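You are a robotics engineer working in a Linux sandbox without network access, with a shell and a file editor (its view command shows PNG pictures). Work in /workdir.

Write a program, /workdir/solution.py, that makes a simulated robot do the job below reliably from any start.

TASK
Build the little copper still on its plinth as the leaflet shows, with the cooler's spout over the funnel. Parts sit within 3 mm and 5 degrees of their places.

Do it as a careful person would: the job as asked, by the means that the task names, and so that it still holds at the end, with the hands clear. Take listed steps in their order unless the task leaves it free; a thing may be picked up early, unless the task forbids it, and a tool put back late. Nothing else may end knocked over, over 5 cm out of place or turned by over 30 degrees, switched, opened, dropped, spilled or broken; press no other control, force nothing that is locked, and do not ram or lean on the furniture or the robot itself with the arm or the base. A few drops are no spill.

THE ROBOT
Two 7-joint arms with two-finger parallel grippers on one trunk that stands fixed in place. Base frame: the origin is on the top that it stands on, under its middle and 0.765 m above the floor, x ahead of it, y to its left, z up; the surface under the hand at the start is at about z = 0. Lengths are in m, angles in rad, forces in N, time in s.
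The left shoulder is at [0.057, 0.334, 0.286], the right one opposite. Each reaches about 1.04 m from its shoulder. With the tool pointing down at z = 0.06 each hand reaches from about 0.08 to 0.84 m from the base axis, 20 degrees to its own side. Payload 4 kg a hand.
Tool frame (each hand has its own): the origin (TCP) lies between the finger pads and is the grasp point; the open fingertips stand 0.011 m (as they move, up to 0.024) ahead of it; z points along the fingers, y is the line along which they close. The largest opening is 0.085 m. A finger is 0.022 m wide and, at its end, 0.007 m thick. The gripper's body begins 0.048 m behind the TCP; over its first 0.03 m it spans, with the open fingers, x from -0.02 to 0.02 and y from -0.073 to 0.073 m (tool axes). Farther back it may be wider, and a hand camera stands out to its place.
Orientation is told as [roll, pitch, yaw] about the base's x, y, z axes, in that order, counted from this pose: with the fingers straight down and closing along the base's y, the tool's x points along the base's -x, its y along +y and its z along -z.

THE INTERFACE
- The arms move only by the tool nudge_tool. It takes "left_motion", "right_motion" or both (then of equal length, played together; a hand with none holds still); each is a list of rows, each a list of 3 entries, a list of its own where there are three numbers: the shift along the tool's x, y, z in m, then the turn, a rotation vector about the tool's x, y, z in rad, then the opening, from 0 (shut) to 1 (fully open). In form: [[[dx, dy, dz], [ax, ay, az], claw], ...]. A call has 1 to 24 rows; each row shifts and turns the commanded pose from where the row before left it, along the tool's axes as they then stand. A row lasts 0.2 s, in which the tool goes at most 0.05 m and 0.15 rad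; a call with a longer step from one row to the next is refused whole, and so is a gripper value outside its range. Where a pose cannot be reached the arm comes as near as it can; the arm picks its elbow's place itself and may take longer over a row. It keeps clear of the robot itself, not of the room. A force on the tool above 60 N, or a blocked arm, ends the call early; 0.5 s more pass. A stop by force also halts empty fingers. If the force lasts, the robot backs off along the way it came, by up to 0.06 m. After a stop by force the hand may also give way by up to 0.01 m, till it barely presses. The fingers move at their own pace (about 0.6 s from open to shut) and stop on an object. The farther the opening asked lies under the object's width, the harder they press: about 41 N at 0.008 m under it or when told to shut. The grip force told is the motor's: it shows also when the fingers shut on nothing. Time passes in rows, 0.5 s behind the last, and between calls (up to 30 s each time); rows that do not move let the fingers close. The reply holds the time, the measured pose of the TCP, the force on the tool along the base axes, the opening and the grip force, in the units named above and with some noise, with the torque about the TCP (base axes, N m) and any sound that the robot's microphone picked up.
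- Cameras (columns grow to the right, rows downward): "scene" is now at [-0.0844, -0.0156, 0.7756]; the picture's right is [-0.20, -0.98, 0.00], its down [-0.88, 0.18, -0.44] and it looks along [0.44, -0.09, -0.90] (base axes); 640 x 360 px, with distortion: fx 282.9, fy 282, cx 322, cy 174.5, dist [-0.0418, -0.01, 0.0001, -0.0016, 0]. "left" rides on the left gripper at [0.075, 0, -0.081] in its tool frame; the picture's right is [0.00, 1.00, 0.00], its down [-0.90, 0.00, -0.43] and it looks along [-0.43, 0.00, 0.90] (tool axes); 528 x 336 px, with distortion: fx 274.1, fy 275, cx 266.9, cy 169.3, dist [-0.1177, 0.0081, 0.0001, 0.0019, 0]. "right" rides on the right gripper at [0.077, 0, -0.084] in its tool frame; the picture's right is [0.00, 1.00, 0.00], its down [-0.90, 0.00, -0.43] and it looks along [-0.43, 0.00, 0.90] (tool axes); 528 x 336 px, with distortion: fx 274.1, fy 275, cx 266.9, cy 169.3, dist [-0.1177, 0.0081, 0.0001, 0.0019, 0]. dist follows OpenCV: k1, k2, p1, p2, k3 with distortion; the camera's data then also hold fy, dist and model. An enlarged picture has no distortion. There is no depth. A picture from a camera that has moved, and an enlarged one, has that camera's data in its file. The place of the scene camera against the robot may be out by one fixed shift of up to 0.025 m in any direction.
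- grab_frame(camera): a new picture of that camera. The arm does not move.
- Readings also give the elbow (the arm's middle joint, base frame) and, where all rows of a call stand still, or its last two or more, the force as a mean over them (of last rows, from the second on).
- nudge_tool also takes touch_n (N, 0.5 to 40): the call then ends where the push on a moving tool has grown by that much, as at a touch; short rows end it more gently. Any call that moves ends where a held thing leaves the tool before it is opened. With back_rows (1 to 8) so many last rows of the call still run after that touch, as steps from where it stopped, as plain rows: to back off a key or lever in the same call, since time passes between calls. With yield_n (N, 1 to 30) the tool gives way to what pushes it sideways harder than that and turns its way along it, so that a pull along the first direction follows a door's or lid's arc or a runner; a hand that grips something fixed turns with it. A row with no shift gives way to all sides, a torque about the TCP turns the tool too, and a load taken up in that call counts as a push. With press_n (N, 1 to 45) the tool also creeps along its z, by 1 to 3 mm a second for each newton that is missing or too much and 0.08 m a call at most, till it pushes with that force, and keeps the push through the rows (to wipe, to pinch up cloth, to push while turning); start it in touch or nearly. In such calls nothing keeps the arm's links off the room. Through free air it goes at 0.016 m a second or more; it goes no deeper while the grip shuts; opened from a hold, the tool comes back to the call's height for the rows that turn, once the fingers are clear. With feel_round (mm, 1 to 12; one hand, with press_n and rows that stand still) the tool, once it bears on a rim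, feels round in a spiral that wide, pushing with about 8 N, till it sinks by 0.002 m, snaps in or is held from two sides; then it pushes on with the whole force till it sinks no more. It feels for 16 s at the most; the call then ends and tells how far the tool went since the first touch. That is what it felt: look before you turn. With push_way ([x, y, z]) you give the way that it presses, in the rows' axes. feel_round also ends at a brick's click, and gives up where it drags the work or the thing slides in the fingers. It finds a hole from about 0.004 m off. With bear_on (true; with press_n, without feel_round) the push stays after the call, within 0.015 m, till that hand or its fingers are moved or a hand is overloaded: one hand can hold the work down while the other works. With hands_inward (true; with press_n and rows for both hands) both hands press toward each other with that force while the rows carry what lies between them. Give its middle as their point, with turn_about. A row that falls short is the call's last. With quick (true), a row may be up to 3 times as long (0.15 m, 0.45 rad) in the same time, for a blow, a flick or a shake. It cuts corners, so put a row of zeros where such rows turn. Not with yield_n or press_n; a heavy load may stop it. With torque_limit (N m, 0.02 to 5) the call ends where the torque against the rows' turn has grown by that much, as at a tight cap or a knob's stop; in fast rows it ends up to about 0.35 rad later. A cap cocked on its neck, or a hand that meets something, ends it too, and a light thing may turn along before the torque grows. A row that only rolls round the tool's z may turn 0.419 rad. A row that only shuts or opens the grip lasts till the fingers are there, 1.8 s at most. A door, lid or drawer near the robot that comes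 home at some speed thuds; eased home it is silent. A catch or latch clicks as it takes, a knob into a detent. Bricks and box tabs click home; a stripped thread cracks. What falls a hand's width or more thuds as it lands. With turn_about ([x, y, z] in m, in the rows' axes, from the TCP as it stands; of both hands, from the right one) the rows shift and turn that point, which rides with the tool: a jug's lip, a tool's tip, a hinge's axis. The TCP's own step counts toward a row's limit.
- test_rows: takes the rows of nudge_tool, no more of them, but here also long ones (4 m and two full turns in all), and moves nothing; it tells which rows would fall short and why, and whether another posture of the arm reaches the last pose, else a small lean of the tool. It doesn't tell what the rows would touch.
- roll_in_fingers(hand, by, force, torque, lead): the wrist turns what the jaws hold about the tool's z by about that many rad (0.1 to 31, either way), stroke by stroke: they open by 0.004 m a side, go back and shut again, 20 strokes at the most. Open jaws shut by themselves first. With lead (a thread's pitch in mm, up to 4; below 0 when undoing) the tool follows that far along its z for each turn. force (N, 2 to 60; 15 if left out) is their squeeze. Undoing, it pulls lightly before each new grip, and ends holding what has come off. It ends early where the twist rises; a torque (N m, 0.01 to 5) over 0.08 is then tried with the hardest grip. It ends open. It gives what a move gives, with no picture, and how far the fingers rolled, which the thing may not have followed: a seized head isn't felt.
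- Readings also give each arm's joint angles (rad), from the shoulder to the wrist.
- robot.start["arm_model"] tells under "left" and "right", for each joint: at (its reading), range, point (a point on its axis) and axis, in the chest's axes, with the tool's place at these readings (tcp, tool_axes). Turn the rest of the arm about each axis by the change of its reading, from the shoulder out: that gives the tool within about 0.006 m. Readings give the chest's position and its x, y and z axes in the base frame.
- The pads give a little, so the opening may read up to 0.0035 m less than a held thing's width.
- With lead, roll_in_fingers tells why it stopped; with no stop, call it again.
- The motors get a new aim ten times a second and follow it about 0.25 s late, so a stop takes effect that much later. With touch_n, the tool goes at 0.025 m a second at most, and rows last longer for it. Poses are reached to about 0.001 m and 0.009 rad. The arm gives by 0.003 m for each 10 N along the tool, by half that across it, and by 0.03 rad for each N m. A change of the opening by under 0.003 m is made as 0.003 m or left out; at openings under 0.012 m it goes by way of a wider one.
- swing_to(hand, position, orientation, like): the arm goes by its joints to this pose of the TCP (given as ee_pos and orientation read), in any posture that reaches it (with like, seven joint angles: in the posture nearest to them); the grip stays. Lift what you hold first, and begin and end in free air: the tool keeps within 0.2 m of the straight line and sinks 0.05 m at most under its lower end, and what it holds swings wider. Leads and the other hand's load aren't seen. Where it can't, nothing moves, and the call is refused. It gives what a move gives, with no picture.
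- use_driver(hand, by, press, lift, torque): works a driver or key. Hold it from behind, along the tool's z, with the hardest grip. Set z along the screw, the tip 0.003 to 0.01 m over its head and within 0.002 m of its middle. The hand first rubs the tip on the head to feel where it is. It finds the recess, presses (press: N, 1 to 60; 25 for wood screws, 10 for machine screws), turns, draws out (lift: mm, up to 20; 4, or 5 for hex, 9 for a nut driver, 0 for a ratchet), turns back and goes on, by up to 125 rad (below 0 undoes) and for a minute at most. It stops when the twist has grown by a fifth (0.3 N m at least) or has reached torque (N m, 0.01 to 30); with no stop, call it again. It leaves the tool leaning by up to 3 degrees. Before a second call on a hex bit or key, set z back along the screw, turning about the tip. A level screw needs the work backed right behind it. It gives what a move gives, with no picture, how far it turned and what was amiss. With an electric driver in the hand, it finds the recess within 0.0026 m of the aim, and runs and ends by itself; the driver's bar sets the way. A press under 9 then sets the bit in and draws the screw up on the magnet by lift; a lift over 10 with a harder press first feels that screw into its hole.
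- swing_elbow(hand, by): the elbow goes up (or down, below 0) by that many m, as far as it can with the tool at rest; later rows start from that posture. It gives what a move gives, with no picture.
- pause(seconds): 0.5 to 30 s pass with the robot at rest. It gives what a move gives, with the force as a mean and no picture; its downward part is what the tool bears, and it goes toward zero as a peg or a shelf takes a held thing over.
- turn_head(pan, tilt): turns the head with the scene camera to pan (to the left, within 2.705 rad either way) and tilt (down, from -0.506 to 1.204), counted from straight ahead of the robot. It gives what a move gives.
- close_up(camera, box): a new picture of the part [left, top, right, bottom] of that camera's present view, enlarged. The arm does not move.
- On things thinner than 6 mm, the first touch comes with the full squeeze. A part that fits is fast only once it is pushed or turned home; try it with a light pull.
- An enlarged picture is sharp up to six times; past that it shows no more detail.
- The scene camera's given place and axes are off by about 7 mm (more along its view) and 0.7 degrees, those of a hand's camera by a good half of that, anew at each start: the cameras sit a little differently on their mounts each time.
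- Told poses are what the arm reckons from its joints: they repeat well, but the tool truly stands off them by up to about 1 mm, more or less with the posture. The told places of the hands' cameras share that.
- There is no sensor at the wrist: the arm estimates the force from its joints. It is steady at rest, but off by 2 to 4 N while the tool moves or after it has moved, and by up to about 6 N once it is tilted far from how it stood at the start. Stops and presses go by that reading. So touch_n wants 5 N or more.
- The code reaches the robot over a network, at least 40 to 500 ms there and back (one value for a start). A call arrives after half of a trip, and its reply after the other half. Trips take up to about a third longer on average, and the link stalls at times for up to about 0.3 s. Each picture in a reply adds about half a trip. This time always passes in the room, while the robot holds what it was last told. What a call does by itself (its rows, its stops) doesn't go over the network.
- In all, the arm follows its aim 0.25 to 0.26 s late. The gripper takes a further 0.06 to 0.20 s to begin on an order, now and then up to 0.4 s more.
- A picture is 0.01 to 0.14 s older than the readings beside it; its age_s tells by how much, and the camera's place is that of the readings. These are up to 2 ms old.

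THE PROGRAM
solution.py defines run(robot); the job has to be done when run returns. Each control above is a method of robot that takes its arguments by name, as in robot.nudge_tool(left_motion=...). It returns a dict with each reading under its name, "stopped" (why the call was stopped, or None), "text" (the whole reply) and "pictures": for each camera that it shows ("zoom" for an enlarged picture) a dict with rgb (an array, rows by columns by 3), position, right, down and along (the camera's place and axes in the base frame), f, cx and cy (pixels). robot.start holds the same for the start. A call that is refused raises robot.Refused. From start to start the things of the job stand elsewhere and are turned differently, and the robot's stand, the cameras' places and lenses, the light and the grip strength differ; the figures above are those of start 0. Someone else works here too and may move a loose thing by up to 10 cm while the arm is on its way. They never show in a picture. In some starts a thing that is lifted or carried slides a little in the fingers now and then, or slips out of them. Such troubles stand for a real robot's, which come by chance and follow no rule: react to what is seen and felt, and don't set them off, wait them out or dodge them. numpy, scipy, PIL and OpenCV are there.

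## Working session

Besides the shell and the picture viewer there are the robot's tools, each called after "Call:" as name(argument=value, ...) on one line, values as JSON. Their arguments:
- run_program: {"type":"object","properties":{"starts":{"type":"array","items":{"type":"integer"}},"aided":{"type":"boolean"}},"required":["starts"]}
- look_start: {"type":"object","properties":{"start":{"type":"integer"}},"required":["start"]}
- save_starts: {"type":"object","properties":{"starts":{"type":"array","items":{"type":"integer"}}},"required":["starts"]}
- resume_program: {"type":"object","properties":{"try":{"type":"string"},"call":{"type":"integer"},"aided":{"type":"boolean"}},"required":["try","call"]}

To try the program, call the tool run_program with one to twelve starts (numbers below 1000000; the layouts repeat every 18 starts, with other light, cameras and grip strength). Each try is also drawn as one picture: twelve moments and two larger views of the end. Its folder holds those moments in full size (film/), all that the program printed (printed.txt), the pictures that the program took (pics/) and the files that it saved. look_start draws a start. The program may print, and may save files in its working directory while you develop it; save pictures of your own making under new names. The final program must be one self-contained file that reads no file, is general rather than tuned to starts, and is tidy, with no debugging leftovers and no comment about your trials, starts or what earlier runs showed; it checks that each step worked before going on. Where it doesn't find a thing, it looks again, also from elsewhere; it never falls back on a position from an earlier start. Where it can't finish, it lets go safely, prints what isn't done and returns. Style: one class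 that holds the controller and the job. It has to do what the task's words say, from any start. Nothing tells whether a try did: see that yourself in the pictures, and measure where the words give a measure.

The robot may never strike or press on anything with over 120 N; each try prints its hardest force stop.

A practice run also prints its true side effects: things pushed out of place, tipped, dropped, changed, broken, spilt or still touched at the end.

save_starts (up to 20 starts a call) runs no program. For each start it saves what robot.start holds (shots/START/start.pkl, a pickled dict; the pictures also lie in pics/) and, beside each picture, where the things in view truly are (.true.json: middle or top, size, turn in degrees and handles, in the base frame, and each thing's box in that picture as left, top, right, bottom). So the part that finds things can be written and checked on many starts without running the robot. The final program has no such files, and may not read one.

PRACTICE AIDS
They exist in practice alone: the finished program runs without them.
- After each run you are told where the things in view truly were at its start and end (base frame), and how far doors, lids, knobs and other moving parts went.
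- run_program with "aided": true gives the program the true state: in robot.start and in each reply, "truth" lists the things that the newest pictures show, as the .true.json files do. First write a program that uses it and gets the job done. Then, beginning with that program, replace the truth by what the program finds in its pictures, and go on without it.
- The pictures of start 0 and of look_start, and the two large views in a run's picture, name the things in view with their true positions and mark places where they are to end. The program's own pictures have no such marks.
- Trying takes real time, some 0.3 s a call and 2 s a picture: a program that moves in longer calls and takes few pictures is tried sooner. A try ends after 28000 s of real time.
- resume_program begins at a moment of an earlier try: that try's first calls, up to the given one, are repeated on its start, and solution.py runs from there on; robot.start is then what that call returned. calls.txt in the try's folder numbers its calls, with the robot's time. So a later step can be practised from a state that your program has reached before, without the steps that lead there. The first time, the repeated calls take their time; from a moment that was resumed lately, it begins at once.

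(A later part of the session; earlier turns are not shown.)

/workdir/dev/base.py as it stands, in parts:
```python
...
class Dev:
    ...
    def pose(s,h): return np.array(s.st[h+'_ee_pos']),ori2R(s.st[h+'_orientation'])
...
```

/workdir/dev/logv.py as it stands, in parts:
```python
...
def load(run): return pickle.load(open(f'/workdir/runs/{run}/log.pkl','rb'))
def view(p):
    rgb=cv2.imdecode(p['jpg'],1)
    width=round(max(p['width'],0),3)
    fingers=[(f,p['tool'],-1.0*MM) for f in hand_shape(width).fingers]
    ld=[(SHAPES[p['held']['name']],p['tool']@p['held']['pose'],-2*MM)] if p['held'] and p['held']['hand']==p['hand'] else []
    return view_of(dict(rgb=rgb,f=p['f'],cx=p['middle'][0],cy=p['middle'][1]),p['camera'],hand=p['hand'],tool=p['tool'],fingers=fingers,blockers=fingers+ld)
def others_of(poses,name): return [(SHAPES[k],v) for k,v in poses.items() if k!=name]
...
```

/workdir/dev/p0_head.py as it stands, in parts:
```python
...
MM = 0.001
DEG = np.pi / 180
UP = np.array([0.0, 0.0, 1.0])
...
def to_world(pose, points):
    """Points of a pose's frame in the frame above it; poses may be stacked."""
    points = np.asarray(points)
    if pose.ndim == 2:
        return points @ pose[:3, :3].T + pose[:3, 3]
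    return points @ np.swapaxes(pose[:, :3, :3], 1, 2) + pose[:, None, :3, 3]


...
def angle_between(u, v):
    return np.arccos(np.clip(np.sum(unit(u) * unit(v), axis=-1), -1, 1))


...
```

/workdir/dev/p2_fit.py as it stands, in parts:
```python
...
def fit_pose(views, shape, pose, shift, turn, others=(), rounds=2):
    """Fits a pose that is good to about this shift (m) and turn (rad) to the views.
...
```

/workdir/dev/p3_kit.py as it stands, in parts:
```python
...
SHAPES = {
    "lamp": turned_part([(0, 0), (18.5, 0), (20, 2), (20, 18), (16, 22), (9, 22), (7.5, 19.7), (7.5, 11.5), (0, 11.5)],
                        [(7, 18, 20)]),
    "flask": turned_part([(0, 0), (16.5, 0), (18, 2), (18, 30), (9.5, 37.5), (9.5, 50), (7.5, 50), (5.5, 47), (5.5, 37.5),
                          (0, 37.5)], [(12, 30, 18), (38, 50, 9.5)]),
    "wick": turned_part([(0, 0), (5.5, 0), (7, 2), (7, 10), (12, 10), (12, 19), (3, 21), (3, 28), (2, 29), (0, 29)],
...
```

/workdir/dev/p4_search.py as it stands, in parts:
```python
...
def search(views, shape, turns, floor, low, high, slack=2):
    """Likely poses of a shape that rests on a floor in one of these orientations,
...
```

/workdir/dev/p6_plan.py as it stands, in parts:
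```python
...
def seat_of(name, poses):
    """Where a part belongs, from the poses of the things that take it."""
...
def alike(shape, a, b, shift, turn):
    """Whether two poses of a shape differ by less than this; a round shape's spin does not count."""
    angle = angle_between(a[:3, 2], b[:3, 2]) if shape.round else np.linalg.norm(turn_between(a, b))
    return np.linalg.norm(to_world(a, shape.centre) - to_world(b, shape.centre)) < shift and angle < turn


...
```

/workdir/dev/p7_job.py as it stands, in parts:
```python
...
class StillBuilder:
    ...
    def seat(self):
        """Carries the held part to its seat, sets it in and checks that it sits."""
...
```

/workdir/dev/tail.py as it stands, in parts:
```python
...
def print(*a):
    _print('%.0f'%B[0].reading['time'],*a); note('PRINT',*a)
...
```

```bash
cd /workdir; sed -n 271,530p dev/p7*.py; cat dev/tail.py
```

```text
        for name in names:
            fit = fit_pose(views, SHAPES[name], self.poses[name], 1.5 * MM, 0.02, self.others(name), rounds=1)
            if fit.count > 80 and fit.support < SEEN - 0.05 and (occasion, name) not in self.doubts:
                self.doubts.add((occasion, name))
                raise RuntimeError(f"the {name} seems to have been moved")

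    # Handling

    def follow(self, name, hand):
        """Fits a loose part anew from where a hand stands and tells whether it was there; if not, seeks it close by."""
        spot = around(to_world(self.poses[name], SHAPES[name].centre), 0.11)
        if self.confirm(name, self.look(hand, self.outline(name))):
            return True
        self.pick_out([self.look(hand, box=WHOLE_BOX)], [name], spot)
        if name not in self.poses:
            raise RuntimeError(f"the {name} is not where it was")
        return False

    def approach(self, plan):
        """Brings the fingertips just before a part, fitting it anew on the way; tells whether the plan still holds."""
        name, hand = plan.name, plan.hand
        before, shape = self.poses[name], SHAPES[name]
        stand = before @ plan.grip @ DRAWN_BACK
        self.travel(hand, stand, plan.opening)
        neighbours = [other for other in self.loose() if 0 < np.linalg.norm((self.poses[other] - before)[:2, 3]) < 0.18]
        self.check_unmoved([self.look(hand, box=WHOLE_BOX)], neighbours, name)
        if not (self.follow(name, hand) and alike(shape, before, self.poses[name], 4 * MM, 6 * DEG)):
            return False
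        pick, seen = self.poses[name] @ plan.grip, self.poses[name]
        clear = tip_ahead(plan.opening) + 8 * MM - to_local(plan.grip, shape.skin)[:, 2].min()
        self.go(hand, pick @ pose_of(UP * (0.01 - STAND_OFF)))
        self.go(hand, pick @ pose_of(UP * -min(clear, STAND_OFF - 0.01)), touch_n=TOUCH)
        if self.confirm(name, self.look(hand, self.outline(name))) and alike(shape, seen, self.poses[name], 3 * MM, 6 * DEG):
            return True
        self.go(hand, stand, 0.02)
        self.poses.setdefault(name, seen)
        self.follow(name, hand)
        return False

    def pick_up(self, plan):
        """Grips a part that the fingertips stand before, and lifts it."""
        name, hand = plan.name, plan.hand
        pick = self.poses[name] @ plan.grip
        lifted = shifted(pick, plan.way * max(0.06, SEATS[name][0] * MM + 0.02))
        try:
            if not self.can_follow(hand, [pick, *straight(pick, lifted, 0.015)]):
                raise RuntimeError(f"the {hand} arm cannot lift the {name} that way")
            if self.move(hand, [pick @ pose_of(UP * z) for z in (to_local(pick, self.aim[hand][:3, 3])[2], -0.01)], touch_n=TOUCH):
                self.go(hand, pick, 3 * MM, touch_n=TOUCH)
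            if np.linalg.norm((self.tool(hand) - pick)[:3, 3]) > 2.5 * MM:
                raise RuntimeError(f"the fingers met something on their way to the {name}")
            self.set_fingers(hand, max(plan.width - SQUEEZE, 0))
            if abs(self.reading[hand + "_width"] - plan.width + 1 * MM) > 3.5 * MM:
                raise RuntimeError(f"the fingers did not close on the {name} as they should")
        except RuntimeError:
            self.set_fingers(hand, plan.opening)
            self.go(hand, pick @ DRAWN_BACK, 0.01)
            raise
        origin, planned = self.poses.pop(name), np.linalg.inv(plan.grip)
        in_hand = np.linalg.inv(self.tool(hand)) @ origin
        in_hand[1, 3] = planned[1, 3]
        self.held = Record(name=name, hand=hand, width=plan.width, pose=in_hand, planned=planned, origin=[origin])
        self.refuted[name].clear()
        self.go(hand, shifted(pick, plan.way * 0.016), 5 * MM)
        if not self.go(hand, lifted, 0.015):
            raise RuntimeError(f"the {name} does not come free")

    def load(self):
        return to_world(self.aim[self.held.hand] @ self.held.pose, SHAPES[self.held.name].skin)

    def refit_held(self, view):
        """Fits the held part anew; tells whether it still sits in the fingers as it did."""
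        before, shape = self.held.pose, SHAPES[self.held.name]
        fit = fit_held(view, shape, before)
        if fit.support < SEEN:
            raise RuntimeError(f"the {self.held.name} is not seen in the fingers")
        self.held.pose = fit.pose
        return alike(shape, before, fit.pose, 3 * MM, 4 * DEG)

    def place_for(self, goal):
        """The tool pose that brings the held part to a goal; a round part keeps its spin."""
        if SHAPES[self.held.name].round:
            goal = goal @ spun(turn_between(goal, self.aim[self.held.hand] @ self.held.pose) @ goal[:3, 2])
        return goal @ np.linalg.inv(self.held.pose)

    def carry(self, goals, rise):
        """Brings the held part over the goal that suits best as it is held; gives that goal's index."""
        hand = self.held.hand
        self.refit_held(self.look(hand, self.load()))
        plan = plan_place(self.held, self.aim[hand], goals, rise, obstacles_among(self.poses))
        if plan is None:
            raise RuntimeError(f"the {self.held.name} cannot be set down as it is held")
        self.travel(hand, shifted(plan.place, UP * (rise + HOVER)))
        return plan.index

    def is_free(self, hand, pose):
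        skin = np.vstack([hand_shape(self.held.width).skin, to_world(self.held.pose, SHAPES[self.held.name].skin)])
        poses = straight(self.aim[hand], pose, 0.01)
        return joint_room(hand, poses).min() > 0 and np.isfinite(crowding(poses, skin, 6 * MM, obstacles_among(self.poses))).all()

    def line_up(self, name, hand, height):
        """Fits the things that take the held part, from beside the seat and from over it,
        and the part itself; tells whether it still sits in the fingers as it did."""
        place = self.place_for(seat_of(name, self.poses))
        mouths = np.vstack([to_world(self.poses[host], np.multiply(point, MM)) + MOUTH for host, point, _ in SEATS[name][1:]])
        toward = unit((place @ self.mount[hand] - place)[:3, 3] * [1, 1, 0])
        views = []
        for aside in (0.04, 0):
            hover = shifted(place, UP * height - toward * aside)
            if not aside or self.is_free(hand, hover):
                self.go(hand, hover, 0.02)
                views.append(self.look(hand, np.vstack([mouths, self.load()])))
        for host, _, _ in SEATS[name][1:]:
            fit = self.fit_standing(views, host, self.poses[host], 1.5 * MM)
            if fit.support > SEEN:
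                self.poses[host] = fit.pose
            elif fit.count > 60:
                raise RuntimeError(f"the {host} is not where it was")
        return self.refit_held(views[-1])

    def lower(self, hand, place, rise):
        """Lowers the held part until it is borne and tells whether that is at the place; if not, lifts it again."""
        self.go(hand, shifted(place, UP * (rise + 0.012)), 0.01)
        for height, step in ((rise + 3 * MM, 5 * MM), (rise - 5 * MM, 2 * MM), (2 * MM, 4 * MM), (-6 * MM, 1.5 * MM)):
            if height < self.aim[hand][2, 3] - place[2, 3] and not self.go(hand, shifted(place, UP * height), step, touch_n=TOUCH):
                break
        down = self.tool(hand)[2, 3] - place[2, 3] < SHAPES[self.held.name].slack
        if not down:
            self.lift_to(hand, place[2, 3] + rise + HOVER, 8 * MM)
        return down

    def let_go(self):
        held, hand, self.held = self.held, self.held.hand, None
        self.poses[held.name] = self.tool(hand) @ held.pose
        self.set_fingers(hand, held.width + RELEASE_SPARE)
        back = self.aim[hand] @ DRAWN_BACK
        self.go(hand, self.aim[hand] @ pose_of(UP * -0.02), 7 * MM)
        self.go(hand, back, 0.02)

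    def seat(self):
        """Carries the held part to its seat, sets it in and checks that it sits."""
        name, hand, steady = self.held.name, self.held.hand, False
        rise = SEATS[name][0] * MM
        for _ in range(5):
            if not steady:
                self.carry([seat_of(name, self.poses)], rise)
            steady = self.line_up(name, hand, rise + HOVER)
            if steady and self.lower(hand, self.place_for(seat_of(name, self.poses)), rise):
                break
        else:
            raise RuntimeError(f"the {name} does not go in")
        self.let_go()
        self.poses[name][2, 3] = seat_of(name, self.poses)[2, 3]
        fit = self.fit_standing([self.look(hand, self.outline(name))], name, self.poses[name], 1.5 * MM)
        if fit.support < SEEN:
            raise RuntimeError(f"the {name} is not seen in its seat")
        self.poses[name] = fit.pose

    def put_aside(self, rests):
        """Sets the held part down at one of these poses, the first if it can; a spot that proves taken is struck off."""
        name, hand = self.held.name, self.held.hand
        for _ in range(4):
            rest = rests[self.carry(rests, ASIDE_RISE)]
            if self.refit_held(self.look(hand, self.load())):
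                if self.lower(hand, self.place_for(rest), ASIDE_RISE):
                    return self.let_go()
                rests = [other for other in rests if not alike(SHAPES[name], other, rest, 0.05, np.inf)] or rests
        raise RuntimeError(f"the {name} cannot be put down")

    def free_hands(self):
        """Puts a held part back, or else on a free spot, and takes both hands away."""
        if self.held:
            origin, self.held.origin = self.held.origin, []
            self.put_aside(origin + resting_poses(self.held.name, self.poses))
        for hand in sorted(HANDS, key=self.is_parked):
            self.park(hand) if self.poses else self.unwind(hand)

    # The job

    def advance(self, name):
        """Counts a part as built if it sits in its seat, or else makes one carry toward that."""
        if name not in self.poses:
            raise RuntimeError(f"the {name} is not found")
        if SHAPES[name].telltale:
            self.find_yaw(name)
        seat = seat_of(name, self.poses)
        if alike(SHAPES[name], self.poses[name], seat, 2.5 * MM, 3 * DEG):
            self.poses[name] = pose_of([*self.poses[name][:2, 3], seat[2, 3]], UP * heading(self.poses[name]))
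            self.built.append(name)
            return
        for _ in range(4):
            plan = plan_step(name, self.poses, self.loose(), self.shunned)
            if plan is None:
                raise RuntimeError(f"no grip can take the {name}" if self.confirm(name) else f"the {name} is not where it was")
            self.shunned[plan.name].append(self.poses[plan.name] @ plan.grip)
            if self.approach(plan):
                break
            self.shunned[plan.name].pop()
        else:
            raise RuntimeError(f"the {plan.name} is not seen the same way twice")
        self.pick_up(plan)
        if np.allclose(plan.goal, seat):
            self.seat()
        else:
            self.put_aside([plan.goal, *resting_poses(plan.name, self.poses)])
            self.follow(plan.name, plan.hand)
        self.shunned[plan.name].clear()

    def inspect(self):
        """Looks at the finished still from both sides."""
        middle, outline = self.poses["plinth"][:3, 3] + UP * 0.12, np.vstack([self.outline(name) for name in SEATS])
        views = [self.look_at(middle, np.array([-0.5, side, 1.0]), 0.33, outline) for side in (0.6, -0.6)]
        self.check_unmoved(views, self.built, "inspection")

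    def build(self):
        troubles, in_doubt = Counter(), True
        for _ in range(MAX_STEPS):
            name = self.next_part()
            try:
                if in_doubt:
                    self.free_hands()
                    self.take_stock() if self.poses else self.survey()
                    in_doubt = False
                elif name:
                    self.advance(name)
                else:
                    self.inspect()
                    break
            except (RuntimeError, self.robot.Refused) as trouble:
                print(trouble)
                troubles[name], in_doubt = troubles[name] + 1, True
                if troubles[name] > MAX_TROUBLES:
                    break
        self.finish()

    def finish(self):
        """Lets go of anything still held where it is borne, parks both hands and tells what is not done."""
        if self.held:
            hand = self.held.hand
            self.go(hand, shifted(self.aim[hand], UP * (-self.load()[:, 2].min() - 5 * MM)), touch_n=TOUCH)
            self.let_go()
        for hand in sorted(HANDS, key=self.is_parked):
            with suppress(self.robot.Refused):
                self.park(hand)
        left = [name for name in SEATS if name not in self.built]
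        print("Not built in: " + ", ".join(left) if left else "The still is built.")


def run(robot):
    StillBuilder(robot).build()


# ======================= dev tail (logging only) =======================
import pickle, time, traceback
np.set_printoptions(precision=2, suppress=True, linewidth=200)
NAMES=dict(zip("lamp wick stove boiler seal column basket head flask funnel pedestal tub coil pipe thermometer plinth".split(),"spirit lamp,wick holder,still stove,still boiler,still seal ring,still column,lavender basket,still head,lavender water flask,tiny enamel funnel,cooler pedestal,little cooler tub,cooling coil,swan neck pipe,still thermometer,copper still plinth".split(',')))
LOG=[]; PICS=[]; TRUTH={}; B=[None]; T0=time.time()
def note(*a):
    LOG.append('%6.1f c%d '%(B[0].reading['time'],CALLS[0])+' '.join(str(x) for x in a))
def brief(*a):
    note(*a); print(*a)
def _wrap(name,after,before=None):
    f=getattr(StillBuilder,name)
    def g(self,*a,**k):
        ctx=before(self,*a,**k) if before else None
        r=f(self,*a,**k); after(self,r,ctx,*a,**k); return r
    setattr(StillBuilder,name,g)
def _truth(reply):
    for t in reply.get('truth') or []:
        for k,v in NAMES.items():
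            if v==t['name']: TRUTH[k]=t
class Spy:
    def __init__(self,robot): self._r=robot
    def __getattr__(self,n):
        f=getattr(self._r,n)
        if n in('start','Refused'): return f
        def g(*a,**k):
            b=B[0]
            if n=='nudge_tool' and b and b.held and b.held.name in DROP and b.held.hand+'_motion' in k:
                key=b.held.hand+'_motion'; rows=k[key]; DROP[b.held.name]-=len(rows)
                if DROP[b.held.name]<0:
                    r0=len(rows)+DROP.pop(b.held.name); claw=rows[0][2]; wide=min(1,(b.held.width+0.006)/MAX_OPENING); still=[[0,0,0],[0,0,0]]
                    k[key]=rows[:r0]+[still+[wide]]*3+[still+[claw]]*2; r=f(*a,**k); CALLS[0]+=1
                    note('INJECT',b.held.name,'z %.0f'%(r[b.held.hand+'_ee_pos'][2]*1000)); return r
            r=f(*a,**k); CALLS[0]+=1; _truth(r); return r
        return g
DROP={}; DROP_SHARE=0; DROP_ALWAYS=[]
CALLS=[0]
def _terr(name,P):
    t=TRUTH.get(name)
    return '' if not t else 'truth d %s tilt %s yaw %s'%((to_world(P,SHAPES[name].centre)-t['centre'])*1000,t.get('tilt'),t.get('yaw'))
def _d(name,A,C):
    c=SHAPES[name].centre; return '%s %s'%((to_world(C,c)-to_world(A,c))*1000,turn_between(A,C)/DEG)
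def _move(self,r,ctx,hand,path,step=0,**o):
    T=self.tool(hand); R=self.reading
    note('  move',hand[0],len(path),'touch' if o else '','ok' if r else 'SHORT %s'%str(R['stopped'])[:75],'z %.1f'%(T[2,3]*1000),'err',(T[:3,3]-path[-1][:3,3])*1000,turn_between(path[-1],T)*1000,'F',np.array(R[hand+'_ft_force']),'w %.1f/%.0f'%(R[hand+'_width']*1000,R[hand+'_grip_force']),'q',np.round(R[hand+'_joint angles'],1).tolist())
_wrap('move',_move)
def _look(self,v,ctx,hand,points=None,box=None):
    v.index=len(PICS)
    PICS.append(dict(jpg=cv2.imencode('.png',v.rgb)[1],f=v.f,middle=v.middle,camera=v.camera,tool=v.tool,hand=hand,width=self.reading[hand+'_width'],poses=dict(self.poses),built=list(self.built),held=self.held and dict(vars(self.held)),truth=dict(TRUTH),time=self.reading['time']))
    note('  look',hand[0],'#%d'%v.index,'f %.0f'%v.f)
_wrap('look',_look)
_wrap('fit_loose',lambda self,r,ctx,views,name:note(' loose',name,'sup %.2f n %d'%(r.support,r.count),_d(name,self.poses[name],r.pose),'tilt %.1f'%(angle_between(r.pose[:3,2],UP)/DEG),_terr(name,r.pose)))
_wrap('fit_standing',lambda self,r,ctx,views,name,pose,shift:note(' standing',name,'sup %.2f n %d'%(r.support,r.count),_d(name,pose,r.pose),_terr(name,r.pose)))
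_wrap('find_yaw',lambda self,r,ctx,name:note(' yaw',name,_d(name,ctx,self.poses[name]),'%.1f'%(heading(self.poses[name])/DEG),_terr(name,self.poses[name])),lambda self,name:self.poses[name])
_wrap('lower',lambda self,r,ctx,hand,place,rise:note(' LOWER',self.held.name,'above %.1f'%((self.tool(hand)-place)[2,3]*1000),'lateral',(self.tool(hand)-place)[:2,3]*1000,'F',np.array(self.reading[hand+'_ft_force']),_terr(self.held.name,self.tool(hand)@self.held.pose)))
_wrap('approach',lambda *a:None,lambda self,p:note('PLAN',p.name,p.hand,'cost %.1f w %.0f open %.0f lean %.0f>%.0f'%(p.cost,p.width*1000,p.opening*1000,angle_between((self.poses[p.name]@p.grip)[:3,2],-UP)/DEG,angle_between((p.goal@p.grip)[:3,2],-UP)/DEG),'goal',p.goal[:3,3]*1000,'real %.0f'%(time.time()-T0)))
def _unmoved(self,views,names,occasion):
    out=[]
    for name in names:
        fit=fit_pose(views,SHAPES[name],self.poses[name],1.5*MM,0.02,self.others(name),rounds=1)
        if fit.count: out.append('%s %.2f/%d'%(name,fit.support,fit.count))
    note(' unmoved',', '.join(out))
_wrap('check_unmoved',lambda *a:None,_unmoved)
_fit_held=fit_held
def fit_held(view,shape,pose):
    r=_fit_held(view,shape,pose); n=B[0].held.name; note(' held',n,'sup %.2f n %d'%(r.support,r.count),_d(n,pose,r.pose),_terr(n,view.tool@r.pose)); return r
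_identify=identify
def identify(views,names,*a):
    r=_identify(views,names,*a); note('IDENT',len(names),'->',{n:(np.round(p.pose[:3,3],3).tolist(),round(float(p.score),2)) for n,p in r.items()},'real %.0f'%(time.time()-T0)); return r
_calibrate=calibrate
def calibrate(*a):
    r=_calibrate(*a); note('CAL trust %.1f'%r[2],r[1][:3,3]*1000,heading(r[1])/DEG,[(c[:3,3]*1000,turn_between(np.eye(4),c)*1000) for c in r[0].values()]); return r
_print=print
def print(*a):
    _print('%.0f'%B[0].reading['time'],*a); note('PRINT',*a)
def run(robot):
    rng=np.random.default_rng(int(robot.start['pictures']['scene']['rgb'].sum()))
    DROP.update({n:int(rng.integers(3,15)) for n in SEATS if rng.random()<DROP_SHARE or n in DROP_ALWAYS})
    B[0]=b=StillBuilder(Spy(robot))
    try: b.build()
    except Exception: note(traceback.format_exc()); _print(traceback.format_exc()[-400:])
    _print('built',len(b.built),'sim %.0f real %.0f'%(b.reading['time'],time.time()-T0))
    open('log.txt','w').write('\n'.join(LOG)+'\n'); pickle.dump(dict(pics=PICS,mount=b.mount,told=b.told_mount,poses=b.poses),open('log.pkl','wb'))
```

```bash
cd /workdir; cat /tmp/ed.py dev/core.py dev/logv.py; cat /tmp/idt.py; cat dev/fallen.py; ls runs | tail -50 | tr '\n' ' '; grep -h LOWER runs/0{18,19,20,21}_*/log.txt | awk '{print $4, $6}' | sort -k2 -n | head -12
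```

```text
def sub(path,a,b,count=1):
    s=open('/workdir/dev/'+path).read()
    assert s.count(a)>=1,(path,a)
    assert count==0 or s.count(a)==count,(path,a,s.count(a))
    open('/workdir/dev/'+path,'w').write(s.replace(a,b))
def between(path,a,b,new):
    s=open('/workdir/dev/'+path).read()
    i=s.index(a); j=s.index(b,i)
    open('/workdir/dev/'+path,'w').write(s[:i]+new+s[j:])
import glob,os
_d=os.path.dirname(os.path.abspath(__file__))
exec(''.join(open(f).read() for f in sorted(glob.glob(_d+'/p[0-9]_*.py'))))
np.set_printoptions(precision=4,suppress=True,linewidth=170)
def cam_of(l):
    T=np.eye(4); T[:3,:3]=Rotation.from_matrix(np.array([l['right'],l['down'],l['along']]).T).as_matrix(); T[:3,3]=l['position']; return T
def overlay(view,items,scale=1,others=()):
    im=cv2.resize(np.ascontiguousarray(view.rgb[:,:,::-1]),None,fx=scale,fy=scale,interpolation=cv2.INTER_CUBIC)
    for shape,pose in items:
        ev=gather_evidence([view],shape,pose,others,0.0012)
        if ev is None: continue
        w=nearest_edges(ev,np.zeros(len(ev.scale)),0.0003)[1]
        for (u,v),k in zip(project(view,expected_edges(view,shape,pose,others)[0])[0],w):
            cv2.circle(im,(int(((u+.5)*scale-.5)*16),int(((v+.5)*scale-.5)*16)),16,(0,255,0) if k>.4 else (255,0,255),-1,cv2.LINE_AA,4)
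    return im
import pickle,sys,os
sys.path.insert(0,os.path.dirname(os.path.abspath(__file__)))
from core import *
def load(run): return pickle.load(open(f'/workdir/runs/{run}/log.pkl','rb'))
def view(p):
    rgb=cv2.imdecode(p['jpg'],1)
    width=round(max(p['width'],0),3)
    fingers=[(f,p['tool'],-1.0*MM) for f in hand_shape(width).fingers]
    ld=[(SHAPES[p['held']['name']],p['tool']@p['held']['pose'],-2*MM)] if p['held'] and p['held']['hand']==p['hand'] else []
    return view_of(dict(rgb=rgb,f=p['f'],cx=p['middle'][0],cy=p['middle'][1]),p['camera'],hand=p['hand'],tool=p['tool'],fingers=fingers,blockers=fingers+ld)
def others_of(poses,name): return [(SHAPES[k],v) for k,v in poses.items() if k!=name]
def sheet(ims,cols,path):
    h=max(i.shape[0] for i in ims); w=max(i.shape[1] for i in ims); rows=-(-len(ims)//cols)
    out=np.zeros((rows*h,cols*w,3),np.uint8)
    for k,i in enumerate(ims): out[k//cols*h:k//cols*h+i.shape[0],k%cols*w:k%cols*w+i.shape[1]]=i
    cv2.imwrite(path,out)
def crop(im,v,pts,scale,pad=15):
    px=project(v,pts)[0]; lo=np.clip(px.min(0)-pad,0,v.size)*scale; hi=np.clip(px.max(0)+pad,0,v.size)*scale
    return im[int(lo[1]):int(hi[1]),int(lo[0]):int(hi[0])]
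import sys; sys.path.insert(0,'/workdir/dev')
from logv import *
from collections import defaultdict
import time
for run in sys.argv[1:]:
    L=load(run); t0=time.time()
    views=[view({**p,'camera':p['tool']@L['mount'][p['hand']]}) for p in L['pics'][:14]]
    first=next(p for p in L['pics'] if len(p['poses'])>=4)
    known={k:first['poses'][k] for k in ('plinth',*FURNITURE)}
    truth=L['pics'][19]['truth']
    f=identify(views,list(SEATS),known,defaultdict(list),TABLE)
    out=[]
    for n in SEATS:
        if n not in f: out.append(n+' MISSING'); continue
        e=np.linalg.norm(to_world(f[n].pose,SHAPES[n].centre)-truth[n]['centre'])*1000 if n in truth else -1
        dt=angle_between(f[n].pose[:3,2],UP)/DEG-truth[n]['tilt'] if n in truth else 0
        out.append('%s %.2f'%(n[:4],f[n].score)+(' !e%.0f/t%.0f'%(e,dt) if e>5 or abs(dt)>5 else ''))
    print(run,'%.0fs'%(time.time()-t0),' '.join(out),flush=True)
"""Offline: each part fallen in each resting tilt at some spots; plays its carries. python dev/fallen.py RUN part..."""
import sys; sys.path.insert(0,'/workdir/dev')
from fake import *
L=load(sys.argv[1]); base=start_poses(L); rng=np.random.default_rng(0)
for name in sys.argv[2:]:
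    S=SHAPES[name]; order=list(SEATS); k=order.index(name)
    poses=dict(base)
    for n in order[:k]: poses[n]=seat_of(n,poses)
    home=to_world(base[name],S.centre)[:2]; seat=seat_of(name,poses)[:2,3]
    for tilt in {'seal':(0,90),'funnel':(59,90,180),'thermometer':(52,90,180),'boiler':(123,180)}.get(name,RESTING_TILTS[name]):
        if tilt==0 and name!='seal' or tilt==180 and name in REVERSIBLE+('head','coil'): continue
        out=[]; t=time.time()
        while len(out)<5:
            c=np.r_[home+(seat-home)*rng.uniform(0,0.5)+rng.normal(size=2)*0.04,0]
            R=Rotation.from_euler('xz',[tilt,rng.uniform(0,360)],degrees=True).as_matrix()
            if name=='pipe': R=min((R@Rotation.from_rotvec(np.array([140,0,-65])/154.35*a*DEG).as_matrix() for a in (-5.6,5.6)),key=lambda R:(R@[0.4,0,0.9])[2])
            P=posed(S,R,c); P[2,3]-=to_world(P,S.skin)[:,2].min()
            obs=obstacles_among(poses,name)
            for z in (0,8*MM,22*MM):
                g=gaps_to(obs,to_world(shifted(P,UP*(z+0.3*MM)),S.skin)[None],0)[:,0]
                if g.min()>0: break
            else: continue
            fl=[i for i in range(len(obs)) if g[i]<2*MM]
            if not((z==0 and not fl) or (z>0 and len(fl)==1 and not obs[fl[0]][0].grips and distance_to(obs[fl[0]][0],to_local(obs[fl[0]][1],c+UP*z/2))<0)): continue
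            b=Fake(L,{**poses,name:shifted(P,UP*z)}); b.built=order[:k]; res='long'
            for _ in range(8):
                try: b.advance(name)
                except RuntimeError as e: res='FAIL(%s @%.2f,%.2f)'%(str(e)[:7]+str(e)[-8:],c[0],c[1]); break
                if name in b.built: res=''; break
            out.append('+'.join(x[4:] if x[:4]==name[:4] else x for x in b.log)+res)
        print(name,tilt,' | '.join(out),'%.0fs'%(time.time()-t),flush=True)
009_start4 009_start5 009_start7 009_start8 009_start9 010_start0 010_start10 011_start0 012_start0 012_start10 013_start0 013_start10 014_start1 014_start11 014_start12 014_start2 014_start3 014_start5 015_start5 016_start5 017_start5 018_start11 018_start12 018_start3 018_start4 018_start5 018_start9 019_start12 019_start13 019_start14 019_start15 019_start16 019_start17 019_start3 019_start5 019_start6 019_start7 019_start8 020_start12 020_start14 020_start15 020_start5 020_start7 020_start8 021_start0 021_start1 021_start11 021_start12 021_start2 021_start8 thermometer -6.4
coil -2.0
thermometer -1.7
coil -1.5
coil -1.5
column -1.5
coil -1.4
thermometer -1.4
head -1.3
stove -1.3
coil -1.2
column -1.2
```

```bash
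cd /workdir; export OMP_NUM_THREADS=1 OPENBLAS_NUM_THREADS=1; cat > /tmp/post.py <<'EOF'
import sys,re; sys.path.insert(0,'/workdir/dev')
from logv import *
for run in sys.argv[1:]:
    try: L=load(run)
    except Exception as e: continue
    lines=open(f'/workdir/runs/{run}/log.txt').read().split('\n')
    last=None; low=None
    for l in lines:
        if m:=re.search(r' LOWER (\w+)',l): low=m.group(1)
        if m:=re.search(r'look \w #(\d+)',l): last=int(m.group(1))
        if (m:=re.search(r' standing (\w+) sup ([\d.]+)',l)) and m.group(1)==low:
            name=low; low=None; p=L['pics'][last]
            if name not in p['poses']: continue
            v=view(p); S=SHAPES[name]; oth=others_of(p['poses'],name); seat=seat_of(name,p['poses'])
            P=p['poses'][name].copy(); P[2,3]=seat[2,3]
            f=fit_pose([v],S,P,[1.5*MM,1.5*MM,0.05*MM],[0.01,0.01,0.03],oth)
            g=fit_pose([v],S,P,3*MM,0.1,oth,rounds=3)
            print(run,name,'st %.2f n %d free %.2f diff %.2f'%(f.support,f.count,g.support,g.support-f.support),'d %.1f tilt %.1f'%(np.linalg.norm(to_world(g.pose,S.centre)-to_world(seat,S.centre))*1000,angle_between(g.pose[:3,2],UP)/DEG),alike(S,g.pose,seat,2.5*MM,3*DEG),flush=True)
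EOF
(python /tmp/post.py $(ls runs | grep -E '^(018|019)') > /tmp/post1.txt &  python /tmp/post.py $(ls runs | grep -E '^(020|021)') > /tmp/post2.txt; wait); cat /tmp/post1.txt /tmp/post2.txt > /tmp/post.txt; wc -l /tmp/post.txt; sort -k10 -n -r /tmp/post.txt | head -20; echo; sort -k4 -n /tmp/post.txt | head -20
```

```text
277 /tmp/post.txt
021_start0 pipe st 0.40 n 171 free 0.60 diff 0.20 d 5.5 tilt 4.8 False
019_start13 column st 0.59 n 354 free 0.74 diff 0.16 d 2.1 tilt 0.3 True
021_start11 column st 0.63 n 370 free 0.74 diff 0.11 d 1.4 tilt 0.2 True
020_start5 pipe st 0.50 n 302 free 0.59 diff 0.10 d 4.4 tilt 1.2 False
020_start15 funnel st 0.62 n 155 free 0.71 diff 0.10 d 1.9 tilt 0.4 True
019_start17 stove st 0.79 n 362 free 0.89 diff 0.10 d 1.0 tilt 0.2 True
019_start13 stove st 0.70 n 372 free 0.80 diff 0.10 d 0.9 tilt 0.3 True
019_start13 pipe st 0.50 n 310 free 0.59 diff 0.10 d 2.4 tilt 0.9 True
020_start14 funnel st 0.78 n 170 free 0.87 diff 0.09 d 1.5 tilt 0.6 True
021_start11 head st 0.58 n 275 free 0.66 diff 0.08 d 1.8 tilt 0.3 True
021_start8 funnel st 0.81 n 170 free 0.88 diff 0.07 d 1.2 tilt 0.7 True
021_start0 column st 0.75 n 354 free 0.82 diff 0.07 d 1.1 tilt 0.1 True
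020_start15 stove st 0.74 n 387 free 0.82 diff 0.07 d 0.9 tilt 0.1 True
019_start6 pipe st 0.55 n 295 free 0.61 diff 0.07 d 3.7 tilt 2.9 False
019_start16 funnel st 0.82 n 171 free 0.89 diff 0.07 d 1.1 tilt 0.8 True
021_start1 funnel st 0.84 n 172 free 0.90 diff 0.06 d 1.7 tilt 0.8 True
021_start1 boiler st 0.74 n 628 free 0.80 diff 0.06 d 1.2 tilt 0.1 True
019_start3 funnel st 0.81 n 171 free 0.87 diff 0.06 d 1.1 tilt 1.0 True
019_start17 funnel st 0.79 n 170 free 0.85 diff 0.06 d 1.4 tilt 0.8 True
019_start17 boiler st 0.76 n 626 free 0.82 diff 0.06 d 1.1 tilt 0.2 True

021_start0 pipe st 0.40 n 171 free 0.60 diff 0.20 d 5.5 tilt 4.8 False
020_start14 coil st 0.47 n 417 free 0.50 diff 0.03 d 2.3 tilt 1.1 True
019_start13 coil st 0.50 n 400 free 0.53 diff 0.03 d 2.1 tilt 0.9 True
019_start13 pipe st 0.50 n 310 free 0.59 diff 0.10 d 2.4 tilt 0.9 True
019_start17 coil st 0.50 n 412 free 0.51 diff 0.01 d 1.1 tilt 0.3 True
020_start5 pipe st 0.50 n 302 free 0.59 diff 0.10 d 4.4 tilt 1.2 False
021_start11 pipe st 0.50 n 182 free 0.48 diff -0.02 d 1.5 tilt 3.7 False
020_start7 coil st 0.51 n 394 free 0.52 diff 0.01 d 1.2 tilt 0.7 True
021_start1 coil st 0.51 n 386 free 0.52 diff 0.01 d 1.6 tilt 0.7 True
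021_start8 coil st 0.51 n 408 free 0.53 diff 0.02 d 1.5 tilt 1.1 True
018_start11 coil st 0.52 n 406 free 0.52 diff -0.01 d 1.4 tilt 1.0 True
018_start4 coil st 0.52 n 405 free 0.53 diff 0.02 d 0.8 tilt 0.8 True
019_start16 coil st 0.52 n 400 free 0.54 diff 0.01 d 2.0 tilt 1.0 True
021_start11 coil st 0.52 n 395 free 0.53 diff 0.00 d 1.2 tilt 0.8 True
021_start2 coil st 0.52 n 404 free 0.54 diff 0.02 d 1.2 tilt 1.0 True
021_start2 pipe st 0.52 n 357 free 0.52 diff 0.00 d 1.2 tilt 0.4 True
019_start6 coil st 0.53 n 398 free 0.54 diff 0.01 d 0.6 tilt 0.6 True
020_start5 coil st 0.53 n 412 free 0.53 diff 0.00 d 1.1 tilt 0.8 True
020_start7 pipe st 0.53 n 303 free 0.57 diff 0.04 d 2.7 tilt 1.0 False
021_start0 coil st 0.53 n 416 free 0.53 diff 0.00 d 1.3 tilt 0.8 True
```

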